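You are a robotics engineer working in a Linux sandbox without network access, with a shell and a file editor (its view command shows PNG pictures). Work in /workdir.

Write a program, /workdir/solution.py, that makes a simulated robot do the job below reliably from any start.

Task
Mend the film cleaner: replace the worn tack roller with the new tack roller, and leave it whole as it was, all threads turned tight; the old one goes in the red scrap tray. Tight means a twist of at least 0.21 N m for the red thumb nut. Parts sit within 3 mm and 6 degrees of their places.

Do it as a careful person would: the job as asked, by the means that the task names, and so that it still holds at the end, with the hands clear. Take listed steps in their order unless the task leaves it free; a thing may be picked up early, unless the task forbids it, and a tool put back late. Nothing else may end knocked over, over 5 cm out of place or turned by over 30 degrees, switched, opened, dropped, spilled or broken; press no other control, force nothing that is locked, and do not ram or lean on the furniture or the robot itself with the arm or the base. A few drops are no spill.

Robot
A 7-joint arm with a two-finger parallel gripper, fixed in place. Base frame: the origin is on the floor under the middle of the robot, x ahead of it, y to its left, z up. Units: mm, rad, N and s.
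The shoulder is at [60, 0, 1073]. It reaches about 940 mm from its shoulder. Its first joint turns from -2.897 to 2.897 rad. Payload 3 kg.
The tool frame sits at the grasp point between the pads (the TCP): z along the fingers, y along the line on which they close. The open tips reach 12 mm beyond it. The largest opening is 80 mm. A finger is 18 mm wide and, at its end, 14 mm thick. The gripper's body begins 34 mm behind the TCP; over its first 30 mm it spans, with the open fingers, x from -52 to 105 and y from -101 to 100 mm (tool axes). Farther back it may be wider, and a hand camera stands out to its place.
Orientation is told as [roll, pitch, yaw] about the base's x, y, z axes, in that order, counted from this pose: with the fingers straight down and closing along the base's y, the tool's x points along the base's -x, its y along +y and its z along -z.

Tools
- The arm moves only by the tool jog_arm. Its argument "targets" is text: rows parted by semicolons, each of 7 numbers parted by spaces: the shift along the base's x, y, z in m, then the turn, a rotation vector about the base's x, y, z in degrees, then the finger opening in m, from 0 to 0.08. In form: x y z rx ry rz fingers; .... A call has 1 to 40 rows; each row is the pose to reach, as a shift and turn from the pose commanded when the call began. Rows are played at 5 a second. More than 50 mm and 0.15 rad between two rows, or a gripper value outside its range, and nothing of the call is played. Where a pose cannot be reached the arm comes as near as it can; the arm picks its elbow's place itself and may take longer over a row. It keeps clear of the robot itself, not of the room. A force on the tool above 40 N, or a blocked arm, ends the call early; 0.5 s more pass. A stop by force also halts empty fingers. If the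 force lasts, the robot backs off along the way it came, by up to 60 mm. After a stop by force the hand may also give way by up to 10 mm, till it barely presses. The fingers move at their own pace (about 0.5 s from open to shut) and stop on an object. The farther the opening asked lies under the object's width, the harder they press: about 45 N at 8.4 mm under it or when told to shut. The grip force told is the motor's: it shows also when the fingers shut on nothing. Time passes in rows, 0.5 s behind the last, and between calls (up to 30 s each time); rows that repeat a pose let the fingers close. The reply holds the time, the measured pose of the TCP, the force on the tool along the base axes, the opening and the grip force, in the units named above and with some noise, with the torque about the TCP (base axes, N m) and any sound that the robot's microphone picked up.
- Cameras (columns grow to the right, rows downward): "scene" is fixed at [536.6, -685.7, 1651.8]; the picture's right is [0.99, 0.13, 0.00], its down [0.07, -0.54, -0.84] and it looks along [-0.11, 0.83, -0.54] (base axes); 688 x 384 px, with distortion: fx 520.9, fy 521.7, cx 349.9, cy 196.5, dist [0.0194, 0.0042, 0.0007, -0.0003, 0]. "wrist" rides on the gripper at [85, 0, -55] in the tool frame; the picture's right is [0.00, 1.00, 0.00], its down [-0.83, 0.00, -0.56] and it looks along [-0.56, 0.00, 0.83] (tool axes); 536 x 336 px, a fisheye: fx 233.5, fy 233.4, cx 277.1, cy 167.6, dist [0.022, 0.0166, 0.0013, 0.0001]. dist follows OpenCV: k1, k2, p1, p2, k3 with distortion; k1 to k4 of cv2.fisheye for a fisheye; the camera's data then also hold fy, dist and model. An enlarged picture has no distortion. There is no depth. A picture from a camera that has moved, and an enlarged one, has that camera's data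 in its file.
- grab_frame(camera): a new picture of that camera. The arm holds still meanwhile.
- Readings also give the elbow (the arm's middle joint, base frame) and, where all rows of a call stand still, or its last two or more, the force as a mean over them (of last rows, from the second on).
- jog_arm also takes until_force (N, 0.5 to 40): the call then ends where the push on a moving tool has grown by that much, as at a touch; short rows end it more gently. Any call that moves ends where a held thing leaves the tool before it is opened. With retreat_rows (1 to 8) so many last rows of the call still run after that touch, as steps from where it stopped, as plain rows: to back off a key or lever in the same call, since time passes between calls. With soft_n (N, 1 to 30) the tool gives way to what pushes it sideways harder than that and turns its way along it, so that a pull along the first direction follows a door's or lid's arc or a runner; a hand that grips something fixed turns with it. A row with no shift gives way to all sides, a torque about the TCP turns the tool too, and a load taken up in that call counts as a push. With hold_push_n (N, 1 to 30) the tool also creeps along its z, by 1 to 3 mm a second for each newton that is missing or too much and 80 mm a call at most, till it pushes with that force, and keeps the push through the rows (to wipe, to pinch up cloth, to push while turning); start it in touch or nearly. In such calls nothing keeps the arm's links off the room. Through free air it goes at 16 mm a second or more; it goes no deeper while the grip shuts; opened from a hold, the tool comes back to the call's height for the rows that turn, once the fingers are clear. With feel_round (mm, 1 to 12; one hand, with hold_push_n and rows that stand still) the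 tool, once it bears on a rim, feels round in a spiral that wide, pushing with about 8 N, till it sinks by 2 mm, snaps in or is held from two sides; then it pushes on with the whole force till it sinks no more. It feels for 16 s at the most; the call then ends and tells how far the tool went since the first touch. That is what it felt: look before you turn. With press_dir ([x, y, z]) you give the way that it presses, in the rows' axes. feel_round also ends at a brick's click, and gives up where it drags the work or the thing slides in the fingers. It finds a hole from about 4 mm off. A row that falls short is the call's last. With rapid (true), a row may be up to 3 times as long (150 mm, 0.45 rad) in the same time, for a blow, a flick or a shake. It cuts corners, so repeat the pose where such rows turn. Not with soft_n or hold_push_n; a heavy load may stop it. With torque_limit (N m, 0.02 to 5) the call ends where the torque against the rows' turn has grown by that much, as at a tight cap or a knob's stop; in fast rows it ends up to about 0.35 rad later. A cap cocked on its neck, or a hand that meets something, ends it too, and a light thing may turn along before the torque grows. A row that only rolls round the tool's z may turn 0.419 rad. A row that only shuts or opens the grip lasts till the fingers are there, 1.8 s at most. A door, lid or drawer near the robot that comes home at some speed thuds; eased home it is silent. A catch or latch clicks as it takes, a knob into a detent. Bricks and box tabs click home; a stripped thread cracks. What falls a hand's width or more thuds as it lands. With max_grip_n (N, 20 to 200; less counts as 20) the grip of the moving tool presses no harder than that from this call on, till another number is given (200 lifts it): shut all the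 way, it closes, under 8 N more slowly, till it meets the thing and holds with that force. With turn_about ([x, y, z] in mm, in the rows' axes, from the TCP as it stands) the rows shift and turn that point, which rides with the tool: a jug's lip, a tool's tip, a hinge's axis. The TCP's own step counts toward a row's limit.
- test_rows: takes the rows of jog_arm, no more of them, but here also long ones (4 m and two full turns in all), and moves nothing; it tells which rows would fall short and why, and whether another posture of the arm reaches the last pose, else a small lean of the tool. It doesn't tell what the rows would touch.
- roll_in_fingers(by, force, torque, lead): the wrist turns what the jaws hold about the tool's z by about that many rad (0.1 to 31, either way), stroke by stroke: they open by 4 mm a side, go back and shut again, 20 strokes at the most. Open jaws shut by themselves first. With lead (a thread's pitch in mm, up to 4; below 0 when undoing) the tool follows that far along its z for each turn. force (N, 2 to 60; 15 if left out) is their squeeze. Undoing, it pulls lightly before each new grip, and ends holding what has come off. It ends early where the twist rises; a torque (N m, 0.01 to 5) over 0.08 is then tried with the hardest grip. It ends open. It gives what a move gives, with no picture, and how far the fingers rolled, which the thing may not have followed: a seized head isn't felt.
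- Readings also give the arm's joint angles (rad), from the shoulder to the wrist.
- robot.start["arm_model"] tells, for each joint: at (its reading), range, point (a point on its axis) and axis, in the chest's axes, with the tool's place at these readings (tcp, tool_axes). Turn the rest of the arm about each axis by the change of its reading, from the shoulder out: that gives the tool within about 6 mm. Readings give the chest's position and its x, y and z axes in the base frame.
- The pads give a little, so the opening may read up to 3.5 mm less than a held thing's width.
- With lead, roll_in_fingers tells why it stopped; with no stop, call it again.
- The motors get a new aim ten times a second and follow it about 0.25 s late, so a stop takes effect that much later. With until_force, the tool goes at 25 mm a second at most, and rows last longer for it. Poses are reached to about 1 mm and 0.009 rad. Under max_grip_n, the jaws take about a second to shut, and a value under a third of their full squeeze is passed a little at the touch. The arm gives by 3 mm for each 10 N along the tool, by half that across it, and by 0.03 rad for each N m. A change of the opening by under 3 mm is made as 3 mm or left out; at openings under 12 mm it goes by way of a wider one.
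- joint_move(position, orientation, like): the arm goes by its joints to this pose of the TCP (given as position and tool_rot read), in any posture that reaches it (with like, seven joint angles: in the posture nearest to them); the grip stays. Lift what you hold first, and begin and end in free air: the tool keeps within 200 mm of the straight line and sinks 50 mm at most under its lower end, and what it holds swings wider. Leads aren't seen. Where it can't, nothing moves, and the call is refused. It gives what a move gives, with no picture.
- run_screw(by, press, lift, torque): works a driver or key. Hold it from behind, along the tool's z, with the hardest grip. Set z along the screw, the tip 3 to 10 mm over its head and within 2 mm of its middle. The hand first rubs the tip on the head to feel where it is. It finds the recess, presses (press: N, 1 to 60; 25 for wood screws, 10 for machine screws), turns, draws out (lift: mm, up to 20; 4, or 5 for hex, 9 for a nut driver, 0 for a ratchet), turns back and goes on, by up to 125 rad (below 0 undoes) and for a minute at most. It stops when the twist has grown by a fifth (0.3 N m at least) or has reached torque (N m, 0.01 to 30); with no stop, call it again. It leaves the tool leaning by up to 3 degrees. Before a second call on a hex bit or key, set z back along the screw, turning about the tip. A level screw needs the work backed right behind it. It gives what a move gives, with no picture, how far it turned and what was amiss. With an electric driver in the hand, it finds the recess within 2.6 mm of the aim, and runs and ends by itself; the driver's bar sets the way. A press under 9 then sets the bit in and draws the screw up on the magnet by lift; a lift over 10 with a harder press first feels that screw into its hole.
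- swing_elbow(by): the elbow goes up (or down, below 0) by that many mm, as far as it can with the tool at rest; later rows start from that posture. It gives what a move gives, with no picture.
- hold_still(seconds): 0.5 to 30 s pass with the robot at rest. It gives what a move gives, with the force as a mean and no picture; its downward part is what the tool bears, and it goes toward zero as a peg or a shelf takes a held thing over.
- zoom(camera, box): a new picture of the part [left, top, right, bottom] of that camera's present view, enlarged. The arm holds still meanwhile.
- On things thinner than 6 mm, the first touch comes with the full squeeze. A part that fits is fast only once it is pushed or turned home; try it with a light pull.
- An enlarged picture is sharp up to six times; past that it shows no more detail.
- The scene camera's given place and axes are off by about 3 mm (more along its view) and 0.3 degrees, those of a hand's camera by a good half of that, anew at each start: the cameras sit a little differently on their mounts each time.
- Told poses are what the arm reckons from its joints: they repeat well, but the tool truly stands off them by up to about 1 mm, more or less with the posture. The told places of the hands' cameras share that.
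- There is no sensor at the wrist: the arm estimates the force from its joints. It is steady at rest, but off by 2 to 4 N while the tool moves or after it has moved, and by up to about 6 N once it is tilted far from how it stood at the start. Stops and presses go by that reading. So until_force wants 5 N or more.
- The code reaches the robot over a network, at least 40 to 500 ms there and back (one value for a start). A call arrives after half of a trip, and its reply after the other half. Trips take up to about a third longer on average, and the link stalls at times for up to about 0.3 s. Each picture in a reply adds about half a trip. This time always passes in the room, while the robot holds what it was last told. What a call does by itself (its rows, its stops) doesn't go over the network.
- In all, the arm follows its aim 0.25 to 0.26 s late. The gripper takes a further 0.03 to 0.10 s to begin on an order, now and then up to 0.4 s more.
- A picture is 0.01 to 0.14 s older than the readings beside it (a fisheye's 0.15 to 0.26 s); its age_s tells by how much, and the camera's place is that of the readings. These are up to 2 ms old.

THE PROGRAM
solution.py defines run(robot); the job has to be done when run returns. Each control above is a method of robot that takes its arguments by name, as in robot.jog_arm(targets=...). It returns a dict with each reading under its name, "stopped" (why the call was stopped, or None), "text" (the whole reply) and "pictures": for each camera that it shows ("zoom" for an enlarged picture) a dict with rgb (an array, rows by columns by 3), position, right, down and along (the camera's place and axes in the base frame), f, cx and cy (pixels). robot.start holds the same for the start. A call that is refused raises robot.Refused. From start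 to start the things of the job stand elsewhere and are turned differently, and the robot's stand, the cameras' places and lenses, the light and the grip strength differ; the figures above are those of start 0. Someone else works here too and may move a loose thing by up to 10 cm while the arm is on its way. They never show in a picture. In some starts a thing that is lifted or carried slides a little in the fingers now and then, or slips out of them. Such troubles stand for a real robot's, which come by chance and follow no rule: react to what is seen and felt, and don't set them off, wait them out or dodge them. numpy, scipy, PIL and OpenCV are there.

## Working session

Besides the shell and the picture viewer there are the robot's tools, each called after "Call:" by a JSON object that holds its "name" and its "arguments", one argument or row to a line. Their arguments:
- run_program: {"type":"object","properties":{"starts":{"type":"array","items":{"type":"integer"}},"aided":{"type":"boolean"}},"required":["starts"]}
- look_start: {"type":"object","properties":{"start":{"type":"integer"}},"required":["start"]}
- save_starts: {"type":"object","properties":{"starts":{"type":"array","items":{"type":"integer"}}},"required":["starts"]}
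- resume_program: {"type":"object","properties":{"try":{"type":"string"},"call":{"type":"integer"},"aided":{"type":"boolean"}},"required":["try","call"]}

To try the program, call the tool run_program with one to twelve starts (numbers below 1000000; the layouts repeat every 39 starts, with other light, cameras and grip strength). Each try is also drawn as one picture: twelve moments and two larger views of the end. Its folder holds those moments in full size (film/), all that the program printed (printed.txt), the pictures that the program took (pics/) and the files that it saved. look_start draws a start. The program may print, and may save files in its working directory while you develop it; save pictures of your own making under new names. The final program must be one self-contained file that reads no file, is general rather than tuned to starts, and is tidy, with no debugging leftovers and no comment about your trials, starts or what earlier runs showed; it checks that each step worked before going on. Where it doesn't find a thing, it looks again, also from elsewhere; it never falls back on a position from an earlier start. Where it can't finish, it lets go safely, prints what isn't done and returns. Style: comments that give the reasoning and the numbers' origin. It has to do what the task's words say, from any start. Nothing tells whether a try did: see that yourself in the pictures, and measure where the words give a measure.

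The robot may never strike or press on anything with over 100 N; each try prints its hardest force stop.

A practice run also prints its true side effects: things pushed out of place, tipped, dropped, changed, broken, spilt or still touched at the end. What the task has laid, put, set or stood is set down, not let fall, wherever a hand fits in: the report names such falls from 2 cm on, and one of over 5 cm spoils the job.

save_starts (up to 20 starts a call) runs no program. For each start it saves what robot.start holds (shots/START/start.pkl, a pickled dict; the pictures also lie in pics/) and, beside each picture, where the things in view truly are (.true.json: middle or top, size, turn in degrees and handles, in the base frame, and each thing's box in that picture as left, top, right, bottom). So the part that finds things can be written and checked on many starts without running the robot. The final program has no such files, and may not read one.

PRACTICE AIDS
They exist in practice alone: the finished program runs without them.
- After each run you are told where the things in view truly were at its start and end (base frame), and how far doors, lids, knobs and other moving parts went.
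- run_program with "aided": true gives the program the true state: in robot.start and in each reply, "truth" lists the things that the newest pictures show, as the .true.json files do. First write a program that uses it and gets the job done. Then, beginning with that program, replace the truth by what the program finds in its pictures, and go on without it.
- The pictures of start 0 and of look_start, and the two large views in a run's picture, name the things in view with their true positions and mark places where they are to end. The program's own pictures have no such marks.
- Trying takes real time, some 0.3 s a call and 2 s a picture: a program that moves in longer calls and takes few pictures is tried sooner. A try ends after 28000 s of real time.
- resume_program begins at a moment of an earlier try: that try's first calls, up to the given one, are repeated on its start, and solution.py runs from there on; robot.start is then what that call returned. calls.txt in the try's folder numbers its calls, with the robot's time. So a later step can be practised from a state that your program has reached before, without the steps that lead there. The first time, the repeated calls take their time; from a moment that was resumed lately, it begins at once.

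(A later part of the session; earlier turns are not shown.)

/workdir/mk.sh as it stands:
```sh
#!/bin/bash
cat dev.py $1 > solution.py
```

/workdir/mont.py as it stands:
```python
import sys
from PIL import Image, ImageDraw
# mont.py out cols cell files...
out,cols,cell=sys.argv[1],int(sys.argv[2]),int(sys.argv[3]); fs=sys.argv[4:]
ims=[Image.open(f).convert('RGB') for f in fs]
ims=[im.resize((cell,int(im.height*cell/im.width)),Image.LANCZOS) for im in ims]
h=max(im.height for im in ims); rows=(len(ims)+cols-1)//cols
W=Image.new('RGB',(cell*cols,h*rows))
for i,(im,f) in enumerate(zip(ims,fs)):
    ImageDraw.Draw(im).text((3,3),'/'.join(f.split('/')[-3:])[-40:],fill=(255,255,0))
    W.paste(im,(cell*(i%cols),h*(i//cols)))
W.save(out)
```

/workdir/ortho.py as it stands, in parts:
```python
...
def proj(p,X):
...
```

Call:
{"name": "run_program", "arguments": {
  "starts": [18],
  "aided": true
}}

```text
start 18: the program ran to its end; ended at 15 s after 8 calls; force stops 0; side effects: none; picture: runs/009_start18/film.png
truly, at the start (base frame, mm): new tack roller middle [265.0, 709.0, 758.0], turned -103.0 degrees; white adhesive roll middle [470.0, 491.0, 837.0], turned -45.0 degrees; yellow bridge bar middle [470.0, 491.0, 862.0], turned -45.0 degrees; red thumb nut middle [391.0, 571.0, 877.0], turned -45.0 degrees; red thumb nut middle [549.0, 412.0, 877.0], turned -45.0 degrees; worn tack roller middle [470.0, 491.0, 801.0], turned -45.0 degrees; red scrap tray top [697.0, 308.0, 744.0], turned -45.0 degrees
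truly, at the end (base frame, mm): new tack roller middle [265.0, 709.0, 758.0], turned -103.0 degrees; white adhesive roll middle [470.0, 491.0, 837.0], turned -45.0 degrees; yellow bridge bar middle [470.0, 491.0, 862.0], turned -45.0 degrees; red thumb nut middle [391.0, 571.0, 877.0], turned -45.0 degrees; red thumb nut middle [549.0, 412.0, 877.0], turned -45.0 degrees; worn tack roller middle [470.0, 491.0, 801.0], turned -45.0 degrees; red scrap tray top [697.0, 308.0, 744.0], turned -45.0 degrees; red scrap tray middle [697.0, 308.0, 755.0], turned -45.0 degrees; test lever middle [799.0, 169.0, 759.0], turned -44.0 degrees; five-key sample panel middle [760.0, -4.0, 747.0], turned -43.0 degrees; test lever middle [834.0, 134.0, 759.0], turned -47.0 degrees
[-318.9  349.9 1432.2] [ 0.8098  0.1047 -0.5773]
-13.71807423242088 19.72299862514844
x 2.3 [500.1, 149.7, 1050.3] [ -0.1  19.7 -13.8] [0.8, 0.4, -0.2] [-0.02, 0.19, 0.07] 80.1 0.1 None
y 7.0 [500.0, 149.7, 1049.8] [19.9  0.  76.1] [-1.5, -2.8, 1.7] [0.39, -0.07, -0.05] 80.1 0.0 None
y2 9.7 [500.0, 149.7, 1049.8] [19.9  0.  76.1] [-1.4, -2.8, 1.7] [0.4, -0.07, -0.05] 29.6 0.0 None
x2 14.3 [500.4, 150.1, 1050.1] [  0.2 -19.8 166.4] [0.4, -0.8, 0.5] [0.09, 0.17, 0.08] 29.6 0.1 None
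8.88758397102356
```

```bash
cd /workdir && cat > grid.py <<'E'
import pickle,numpy as np,cv2
from scipy.spatial.transform import Rotation as Rot
from ortho import proj
out=[]
for n in ('x','y','x2'):
    p,r,_=pickle.load(open(f'runs/009_start18/{n}.pkl','rb')); R=Rot.from_euler('xyz',r['tool_rot']).as_matrix()@np.diag([-1,1,-1.]); T=np.array(r['position'])
    a,b=np.meshgrid(np.arange(-140,140,.5),np.arange(-240,30,.5))
    X=T+a[...,None]*R[:,0 if n[0]=='y' else 1]+b[...,None]*R[:,2]
    px=proj(p,X).astype(np.float32); im=cv2.remap(p['rgb'],px[...,0],px[...,1],cv2.INTER_LINEAR); o=im.copy()
    for k in range(-140,140,20): cv2.line(im,(2*(k+140),0),(2*(k+140),540),(255,0,0) if k==0 else (0,255,255),1); cv2.putText(o,str(k),(2*(k+140)-10,535),0,.35,(255,0,0))
    for k in range(-240,30,20): cv2.line(im,(0,2*(k+240)),(560,2*(k+240)),(255,0,0) if k==0 else (0,255,255),1); cv2.putText(o,str(k),(0,2*(k+240)),0,.35,(255,0,0))
    out.append(cv2.addWeighted(im,.3,o,.7,0))
cv2.imwrite('pics/v.png',np.hstack(out)[...,::-1])
E
python3 grid.py
```

```text
(no output)
```

View /workdir/pics/v.png

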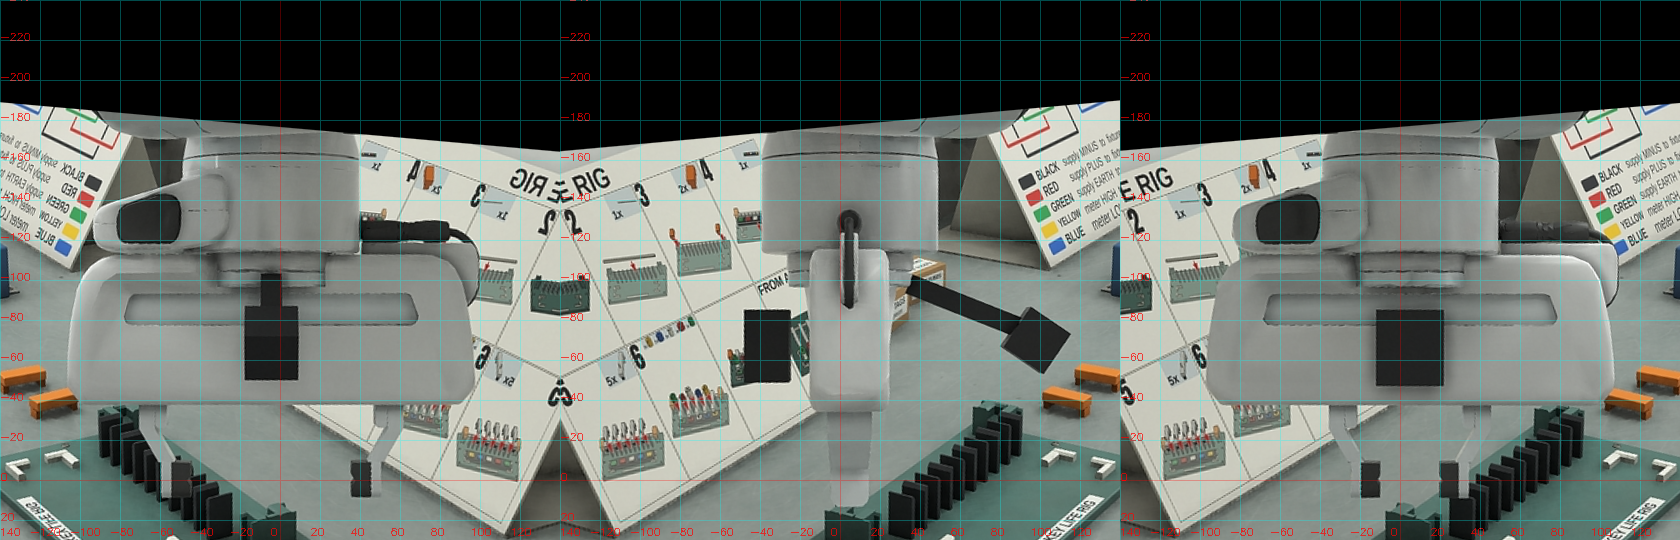

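```bash
cd /workdir && cat > dev.py <<'E'
import numpy as np, pickle, time
from scipy.spatial.transform import Rotation as Rot
from PIL import Image
Z=np.array([0,0,1.]); R0=np.diag([-1.,1,-1])
def rot(v): return Rot.from_rotvec(v).as_matrix()
def split(R):
    z=-R[:,2]; ax=np.cross(Z,z); s=np.linalg.norm(ax); t=ax/max(s,1e-12)*np.arctan2(s,z[2]); Y=rot(-t)@R@R0
    return t,np.arctan2(Y[1,0],Y[0,0])
def ori(yaw,pitch=0,roll=0):
    # degrees; pitch>0 lifts the camera side
    return rot(Z*np.radians(yaw))@R0@rot([0,np.radians(pitch),0])@rot([np.radians(roll),0,0])
def unwrap(y,p):
    m=np.arctan2(p[1],p[0]-60)+np.pi/4; return m+(y-m+np.pi)%(2*np.pi)-np.pi
class A:
    def __init__(s,robot):
        s.robot=robot; s.r=robot.start; s.g=s.r['finger_gap']; s.sync(); s.log=open('log.txt','a'); s.T={}; s.note(s.r,'start')
    def sync(s):
        s.p=np.array(s.r['position'],float); s.R=Rot.from_euler('xyz',s.r['tool_rot']).as_matrix()@R0
    def note(s,r,tag):
        s.log.write(f'--- {tag}\n'+'\n'.join(l for l in r['text'].split('\n') if not l.startswith('chest'))+'\n')
        for t in r.get('truth') or []:
            s.log.write('   '+str(t)+'\n')
        s.log.flush()
    def call(s,name,**k):
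        r=getattr(s.robot,name)(**k); s.note(r,name+str({a:b for a,b in k.items() if a!='targets'}))
        if 'position' in r: s.r=r
        return r
    def go(s,p=None,R=None,g=None,step=40,hold=0,**k):
        p=s.p if p is None else np.array(p,float)
        R=s.R if R is None else R
        if g is not None: s.g=g
        d=p-s.p; t0,y0=split(s.R); t1,y1=split(R); y0=unwrap(y0,s.p); y1=unwrap(y1,p)
        n=int(max(1,np.ceil(np.linalg.norm(d)/step),np.ceil((np.linalg.norm(t1-t0)+abs(y1-y0))/0.14)))
        rows=['%f %f %f %f %f %f %f'%(*(d*f/1000),*np.degrees(Rot.from_matrix(rot(t0+(t1-t0)*f)@rot(Z*(y0+(y1-y0)*f))@R0@s.R.T).as_rotvec()),s.g/1000) for f in np.arange(1,n+1)/n]
        rows+=rows[-1:]*hold
        r=s.call('jog_arm',targets=';'.join(rows),**k); s.p=p; s.R=R
        if r['stopped']: s.sync()
        if 'out of reach' in r['text']: raise RuntimeError(r['text'])
        return r
    def pic(s,name,box=None,cam='wrist'):
        r=s.call('grab_frame',camera=cam) if box is None else s.call('zoom',camera=cam,box=box)
        p=list(r['pictures'].values())[0]
        Image.fromarray(p['rgb']).save(name+'.png'); pickle.dump((p,dict(position=s.r['position'],tool_rot=s.r['tool_rot'],gap=s.r['finger_gap']),r.get('truth')),open(name+'.pkl','wb'))
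        return r
    def brief(s,tag):
        r=s.r; print(tag,r['t'],r['position'],np.round(np.degrees(r['tool_rot']),1).tolist(),r.get('mean force',r['force']),r['wrist_torque'],r['finger_gap'],r['grip_force'],r['stopped'])
def thing(tr,name): return [(t.get('centre'),t['yaw'],t.get('tilt')) for t in tr if t['name']==name]
C=np.array([541.,562,0.]); u=np.array([.7071,-.7071,0]); v=np.array([.7071,.7071,0])
P=lambda U,V,z: C+u*U+v*V+Z*z
E
cat > e3.py <<'E'
def run(robot):
    a=A(robot); a.g=20; t0=time.time()
    a.go(P(112,0,940),ori(90)); print(a.r['joint angles']); a.call('swing_elbow',by=200); a.sync(); print(a.r['joint angles'],a.r['t'])
    a.go(P(200,-130,940),ori(90)); a.go(P(200,-130,770)); a.go(P(200,-130,745),step=5,until_force=6); a.brief('nut down')
    a.go(g=50,hold=3); a.go(a.p+Z*60); r=a.pic('n0',[187,100,367,280]); print(thing(r['truth'],'red thumb nut'))
    a.go(P(200,-130,940)); a.go(P(-112,0,940),ori(-40)); a.go(P(-112,0,882)); 
    for k in range(5):
        r=a.call('roll_in_fingers',by=-31,force=20,lead=-1.25); a.sync(); print(r['text'].split('chest axes')[1][55:].replace('\n',' '),r['joint angles']); a.brief('roll'); print(time.time()-t0)
        if a.r['finger_gap']<33: break
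    a.g=20
    a.go(a.p+Z*50); a.go(P(-112,0,940),ori(90));a.call('swing_elbow',by=200); a.sync(); a.go(P(280,-130,940),ori(90)); a.go(P(280,-130,770)); a.go(P(280,-130,745),step=5,until_force=6); a.brief('nut down')
    a.go(g=60,hold=3); a.go(a.p+Z*190); 
    a.go(P(0,0,960),ori(135)); a.pic('b0'); a.go(P(0,0,900)); a.pic('b1');  a.go(P(0,0,869)); a.pic('b2'); print(time.time()-t0)
E
./mk.sh e3.py
```

```text
(no output)
```

Call:
{"name": "resume_program", "arguments": {
  "try": "runs/007_start1",
  "call": 14,
  "aided": true
}}

```text
start 1: the program ran to its end; ended at 426 s after 28 calls; force stops 1, the hardest at 40 N; side effects: none; picture: runs/010_start1/film.png
truly, at the start (base frame, mm): new tack roller middle [279.0, 711.0, 758.0], turned -150.0 degrees; white adhesive roll middle [541.0, 562.0, 837.0], turned -45.0 degrees; yellow bridge bar middle [541.0, 562.0, 862.0], turned -45.0 degrees; red thumb nut middle [462.0, 641.0, 877.0], turned -45.0 degrees; red thumb nut middle [620.0, 483.0, 877.0], turned -45.0 degrees; worn tack roller middle [541.0, 562.0, 801.0], turned -45.0 degrees; red scrap tray top [767.0, 378.0, 744.0], turned -45.0 degrees
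truly, at the end (base frame, mm): new tack roller middle [279.0, 711.0, 758.0], turned -150.0 degrees; white adhesive roll middle [541.0, 562.0, 837.0], turned -45.0 degrees; yellow bridge bar middle [541.0, 562.0, 862.0], turned -45.0 degrees; red thumb nut middle [647.0, 273.0, 749.0], turned -106.0 degrees; red thumb nut middle [590.0, 329.0, 749.0], turned 177.0 degrees; worn tack roller middle [541.0, 562.0, 801.0], turned -45.0 degrees; red scrap tray top [767.0, 378.0, 744.0], turned -45.0 degrees; leaflet middle [678.0, 752.0, 873.0], turned -50.0 degrees; red scrap tray middle [767.0, 378.0, 755.0], turned -45.0 degrees
[0.497, 0.756, 0.3, 1.321, -0.227, 1.094, -0.754]
[0.499, 0.756, 0.298, 1.321, -0.225, 1.094, -0.747] 201.4
nut down 207.0 [589.5, 328.5, 751.8] [0.2, 0.3, 90.2] [-1.3, 2.3, 0.7] [-0.31, -0.24, 0.11] 30.0 43.6 stopped in row 5: the force on the tool passed its limit at 40 N (the readings are from after the stop); the commanded pose is now the measured one
[([590.0, 329.0, 749.0], 177.0, 0)]
tops so far: 1, the hardest at 40 N fingers rolled: -17.977 strokes: 6 [0.559, 1.037, 0.747, 1.168, -0.686, 1.197, -3.423]
roll 290.2 [461.0, 640.8, 885.2] [-0.2, -1.0, -89.3] [-0.34, 0.92, 1.38] [-0.04, -0.12, -0.08] 45.9 0.0 None
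80.0761342048645
tops so far: 1, the hardest at 40 N fingers rolled: -12.392 strokes: 5 [0.583, 1.012, 0.7, 1.178, -0.649, 1.176, -3.259]
roll 353.4 [461.2, 641.4, 886.8] [0.5, -0.9, -99.2] [-0.15, 1.62, 2.75] [-0.05, -0.09, 0.03] 44.8 0.0 None
130.3770523071289
tops so far: 1, the hardest at 40 N fingers rolled: -9.425 strokes: 4 stopped: it has come off its thread and is still held [0.581, 1.005, 0.702, 1.176, -0.646, 1.187, -3.262]
roll 400.8 [461.7, 641.2, 893.1] [0.6, -0.9, -99.2] [0.0, -0.4, 1.8] [-0.02, -0.12, 0.02] 28.6 17.9 it has come off its thread and is still held
167.92049717903137
nut down 415.5 [646.6, 272.0, 753.0] [0.2, 0.0, 89.7] [-2.2, 1.7, 2.1] [-0.09, -0.21, -0.02] 28.6 42.8 stopped in row 5: the force on the tool changed by as much as was asked; the commanded pose now lies on the row's line, as far along as the tool got
193.14200162887573
```

```bash
cd /workdir; python3 mont.py pics/v.png 2 700 runs/010_start1/{b0,b1,b2,n0}.png; tail -22 runs/010_start1/calls.txt | tr '\n' ';'
```

```text
21 210.1 s jog_arm;22 210.5 s zoom;23 212.5 s jog_arm;24 216.7 s jog_arm;25 218.0 s jog_arm;26 290.2 s roll_in_fingers;27 353.4 s roll_in_fingers;28 400.8 s roll_in_fingers;29 402.0 s jog_arm;30 407.3 s jog_arm;31 408.5 s swing_elbow;32 411.6 s jog_arm;33 413.5 s jog_arm;34 415.5 s jog_arm;35 417.3 s jog_arm;36 419.2 s jog_arm;37 422.0 s jog_arm;38 422.4 s grab_frame;39 423.9 s jog_arm;40 424.3 s grab_frame;41 425.6 s jog_arm;42 426.1 s grab_frame;
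```

View /workdir/pics/v.png

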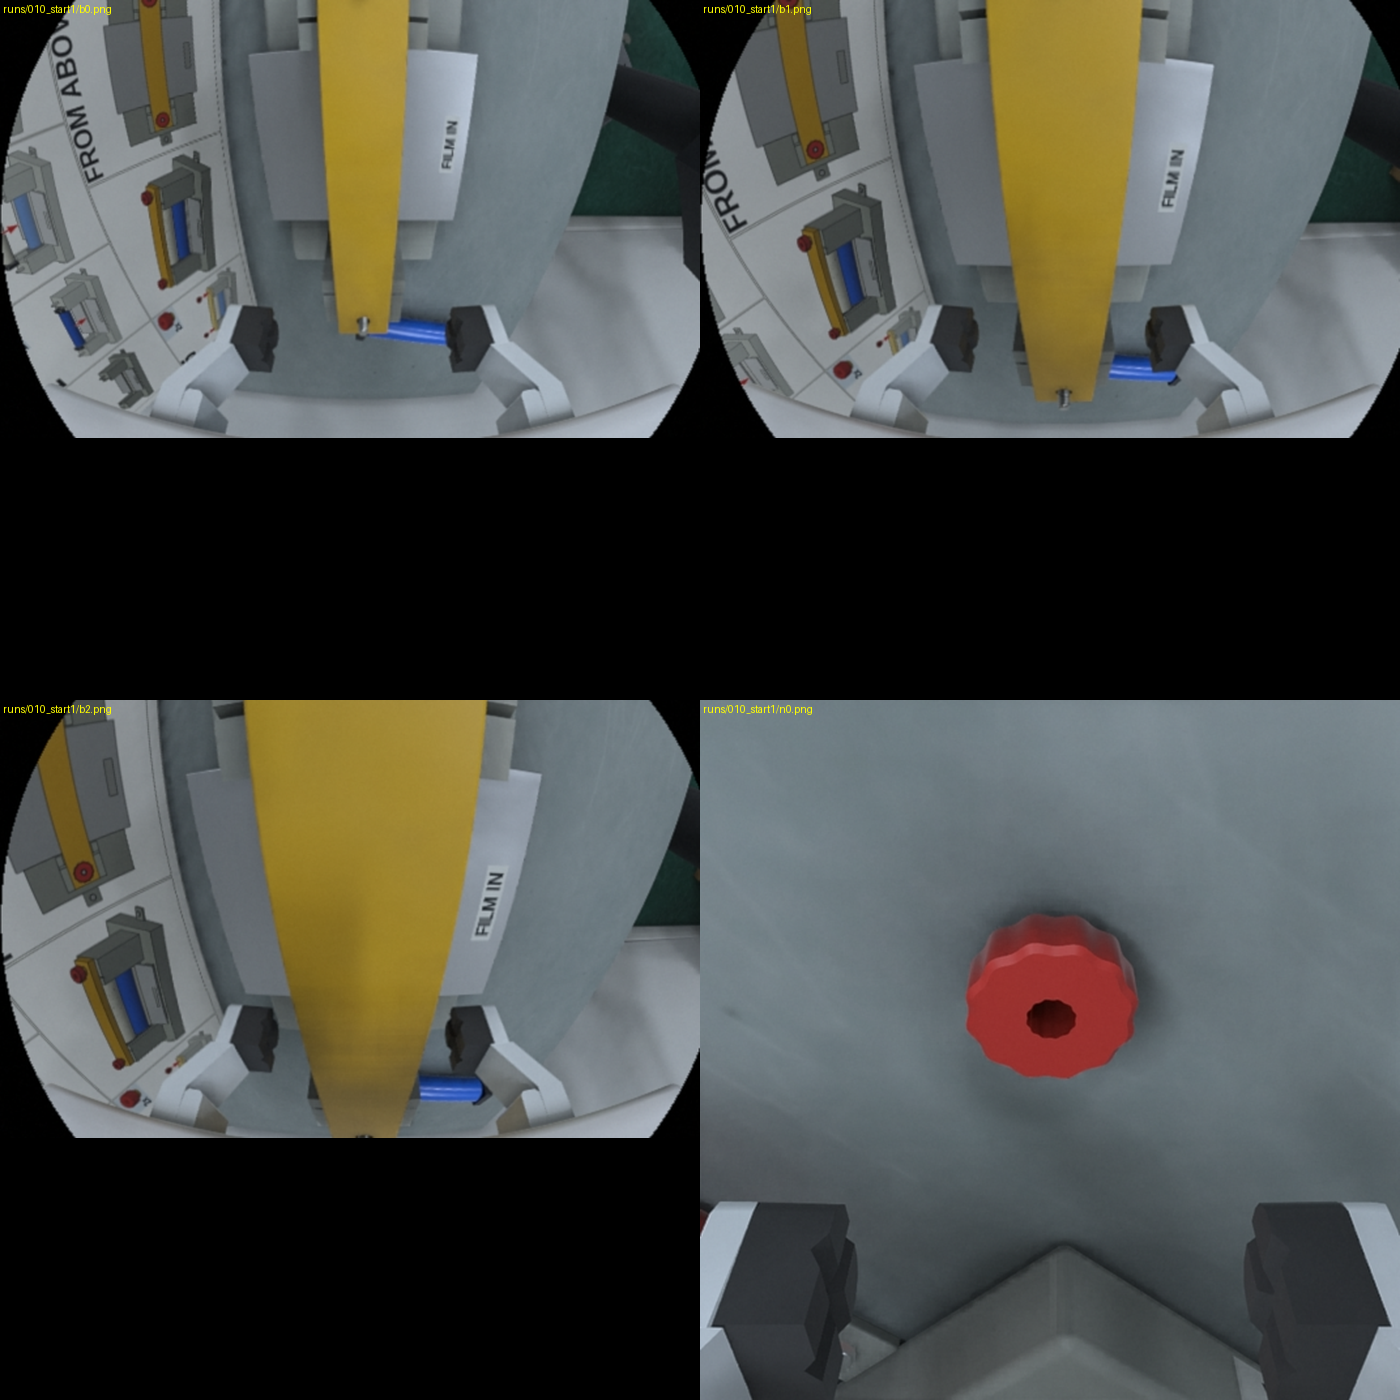

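```bash
cd /workdir && cat > e5.py <<'E'
def run(robot):
    a=A(robot); a.g=60
    def W(tag):
        a.call('hold_still',seconds=1); a.brief(tag)
    a.go(P(30,0,869.5),ori(135)); a.pic('b0',[177,0,377,120]); W('empty')
    a.go(g=0,hold=3); W('grip'); a.go(a.p+Z*8,step=3); a.go(a.p+Z*25,step=8); W('up'); r=a.pic('b1',[177,0,377,120]); r=a.pic('b2'); print(thing(r['truth'],'yellow bridge bar'))
    a.pic('s0',[320,130,450,290],'scene')
    a.go(P(30,0,930)); a.go(P(30,-200,930)); a.go(P(30,-200,760)); r=a.pic('b3'); print(thing(r['truth'],'yellow bridge bar'))
    a.go(P(30,-200,750),step=1,until_force=6); a.brief('down'); a.go(g=60,hold=3); a.go(P(30,-200,940))
    a.go(P(27,0,960)); a.pic('w0'); a.pic('w1',[207,0,347,120])
    a.go(P(-197,0,960)); a.pic('w2',[207,0,347,120])
    a.go(P(0,0,900),ori(135,10)); a.go(P(0,0,838)); a.go(g=0,hold=3); W('wgrip'); a.go(P(0,0,920),step=10); W('wup'); r=a.pic('w3');  print(thing(r['truth'],'white adhesive roll'))
    a.pic('s1',[320,130,450,290],'scene')
    a.go(P(260,-205,920)); a.go(P(260,-205,765)); a.go(P(260,-205,755),step=1,until_force=6); a.brief('down'); a.go(g=60,hold=3); a.go(P(260,-205,940))
    a.go(P(27,0,960),ori(135)); a.pic('w4'); a.pic('w5',[207,0,347,120])
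    a.go(P(0,0,900),ori(135,10)); a.go(P(0,0,802),step=10,until_force=10); a.brief('in'); a.go(g=0,hold=3); W('ogrip'); a.pic('o0')
E
./mk.sh e5.py
```

```text
(no output)
```

Call:
{"name": "resume_program", "arguments": {
  "try": "runs/010_start1",
  "call": 41,
  "aided": true
}}

```text
start 1: the program ran to its end; ended at 499 s after 44 calls; force stops 1, the hardest at 40 N; side effects: fc worn is still touched; picture: runs/011_start1/film.png
truly, at the start (base frame, mm): new tack roller middle [279.0, 711.0, 758.0], turned -150.0 degrees; white adhesive roll middle [541.0, 562.0, 837.0], turned -45.0 degrees; yellow bridge bar middle [541.0, 562.0, 862.0], turned -45.0 degrees; red thumb nut middle [462.0, 641.0, 877.0], turned -45.0 degrees; red thumb nut middle [620.0, 483.0, 877.0], turned -45.0 degrees; worn tack roller middle [541.0, 562.0, 801.0], turned -45.0 degrees; red scrap tray top [767.0, 378.0, 744.0], turned -45.0 degrees
truly, at the end (base frame, mm): white adhesive roll middle [580.0, 234.0, 758.0], turned -45.0 degrees; yellow bridge bar middle [400.0, 421.0, 746.0], turned -45.0 degrees; red thumb nut middle [647.0, 273.0, 749.0], turned -106.0 degrees; red thumb nut middle [590.0, 329.0, 749.0], turned 177.0 degrees; worn tack roller middle [541.0, 562.0, 801.0], turned -45.0 degrees; red scrap tray top [767.0, 378.0, 744.0], turned -45.0 degrees; leaflet middle [678.0, 752.0, 873.0], turned -50.0 degrees; red scrap tray middle [767.0, 378.0, 755.0], turned -45.0 degrees
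empty 429.4 [561.5, 540.4, 869.9] [-0.1, -0.1, 135.1] [0.63, 0.85, 2.38] [-0.01, 0.11, -0.04] 60.5 0.1 None
grip 433.1 [561.5, 540.4, 869.9] [0.0, -0.2, 135.1] [0.34, 0.65, 2.59] [-0.02, 0.06, -0.01] 39.8 43.6 None
up 438.3 [561.4, 540.9, 902.4] [0.0, 0.0, 135.1] [0.36, 1.6, -2.29] [-0.23, -0.13, -0.06] 39.8 44.1 None
[([541.0, 562.0, 894.0], -45.0, 0)]
[([399.0, 421.0, 751.0], -45.0, 0)]
down 448.8 [420.4, 399.1, 754.1] [0.0, -0.2, 135.1] [-1.9, -0.2, 0.2] [0.08, -0.07, 0.29] 39.8 44.1 stopped in row 9: the force on the tool changed by as much as was asked; the commanded pose now lies on the row's line, as far along as the tool got
wgrip 466.3 [540.3, 562.0, 837.9] [-0.1, 10.2, 134.8] [0.04, 0.26, 1.6] [0.01, 0.18, 0.14] 33.3 43.6 None
wup 470.8 [540.9, 562.3, 919.7] [-0.1, 10.2, 134.7] [-0.58, 1.03, 0.21] [0.09, -0.12, 0.09] 33.3 44.1 None
[([541.0, 562.0, 919.0], -45.0, 0)]
down 479.4 [580.1, 233.4, 759.1] [-0.1, 10.1, 134.8] [0.5, 0.3, 1.8] [-0.05, 0.24, 0.25] 33.3 44.3 stopped in row 10: the force on the tool changed by as much as was asked; the commanded pose now lies on the row's line, as far along as the tool got
in 494.6 [541.1, 562.4, 801.8] [0.3, 9.9, 135.1] [0.1, 1.2, 2.8] [0.07, 0.08, -0.1] 60.2 0.1 None
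ogrip 498.5 [540.9, 562.0, 801.6] [0.3, 10.0, 135.1] [-0.3, 1.21, 2.97] [0.01, 0.06, -0.05] 33.3 44.0 None
```

```bash
cd /workdir; python3 mont.py pics/v.png 4 450 runs/011_start1/{b0,b1,w1,w2,w5,b2,w3,o0,w0,w4,s0,s1}.png; tail -3 runs/011_start1/calls.txt
```

```text
83 496.5 s jog_arm
84 498.5 s hold_still
85 499.0 s grab_frame
```

View /workdir/pics/v.png

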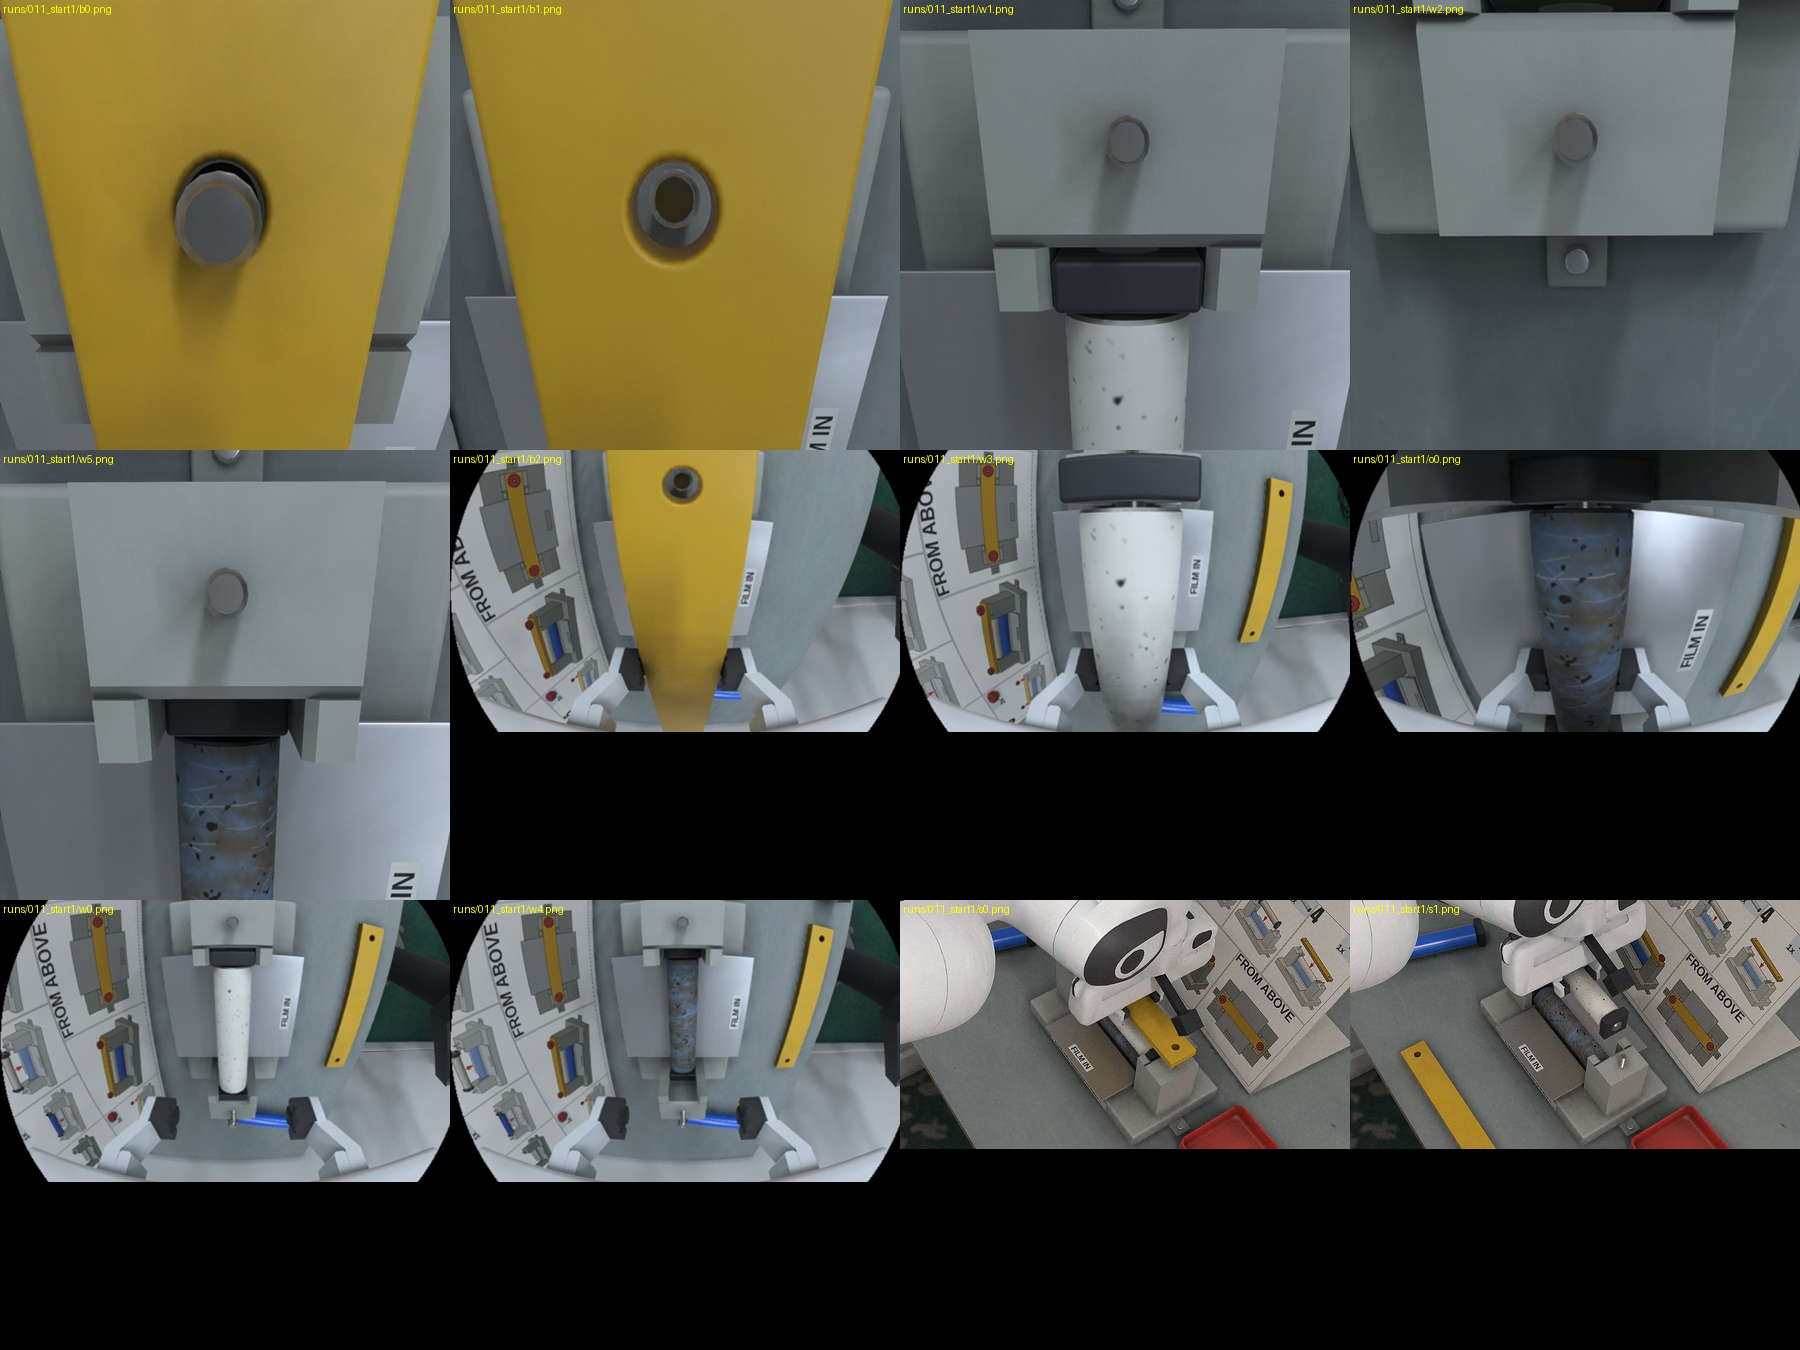

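```bash
cd /workdir && cat > e6.py <<'E'
def run(robot):
    a=A(robot); t0=time.time()
    def T(n,r=None):
        x=[t for t in (r or a.r)['truth'] if t['name']==n]; return x[0] if x else None
    b=T('yellow bridge bar'); nw=T('new tack roller'); nuts=[t['centre'] for t in a.r['truth'] if t['name']=='red thumb nut']
    C=np.array([*b['centre'][:2],0.]); y=b['yaw']; u=rot(Z*np.radians(y))[:,0]; v=np.cross(Z,u); P=lambda U,V,z: C+u*U+v*V+Z*z
    a.go(P(0,-110,1080),ori(y+90,25),hold=1); a.pic('ov0')
    a.go(P(-230,-90,1040),ori(y+90,25),hold=1); a.pic('ov1')
    a.go(P(230,-90,1040),ori(y+90,25),hold=1); a.pic('ov2')
    k=0
    for U,V,z,yy,pp in ((112,0,930,0,0),(112,0,930,90,0),(112,0,930,180,0),(112,-20,930,90,30),(27,0,930,180,0),(-112,0,930,180,0),(-112,0,930,90,0),(-112,0,930,0,0),(-27,0,930,0,0)):
        a.go(P(U,V,z),ori(y+yy,pp),hold=1); a.pic(f'cal{k}'); k+=1
    N=np.array(nw['centre']); ny=nw['yaw']; az=np.degrees(np.arctan2(N[1],N[0]-60)); ny=az+45+(ny-az-45+90)%180-90
    a.go(N+Z*200,ori(ny,10),hold=1); a.pic('h0'); n2=T('new tack roller',a.pic('h0s',None,'scene'))
    print('new',nw['centre'],nw['yaw'],'->',n2 and (n2['centre'],n2['yaw']))
    for rep in range(3):
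        for it in range(3):
            a.go(N+Z*70,ori(ny,10),g=70,hold=1); n2=T('new tack roller',a.pic(f'h{rep+1}'))
            if n2 is None: print('gone'); return
            if np.linalg.norm(N-n2['centre'])<3: break
            print('moved',N,n2['centre'],n2['yaw'],n2['tilt'],a.r['t']); N=np.array(n2['centre']); ny=az+45+(n2['yaw']-az-45+90)%180-90
        a.go(N+Z*5); a.go(N,step=3); a.go(g=0,hold=2); o=[]
        for d in ([0,0,30],[0,0,150],[0,0,150]+u*100,[0,0,150],[0,0,30]):
            r=a.go(N+d,hold=1); n2=T('new tack roller',a.pic(f'c{rep}_{len(o)}'))
            o.append((n2 and (np.round(a.R.T@(n2['centre']-np.array(r['position']))).astype(int).tolist(),n2['tilt']),r['finger_gap']))
            if r['stopped']: print('STOP',r['t'],r['stopped'],r['position'],n2, [l for l in r['text'].split('\n') if 'sound' in l or 'heard' in l]); break
        print(rep,o[0],o[-1],a.r['grip_force'])
        if r['stopped']: a.g=70; continue
        a.go(N+Z*12); a.go(N-Z*3,step=1,until_force=6); a.go(g=60,hold=2)
    a.go(N+Z*150); print('real',int(time.time()-t0))
E
./mk.sh e6.py
```

```text
(no output)
```

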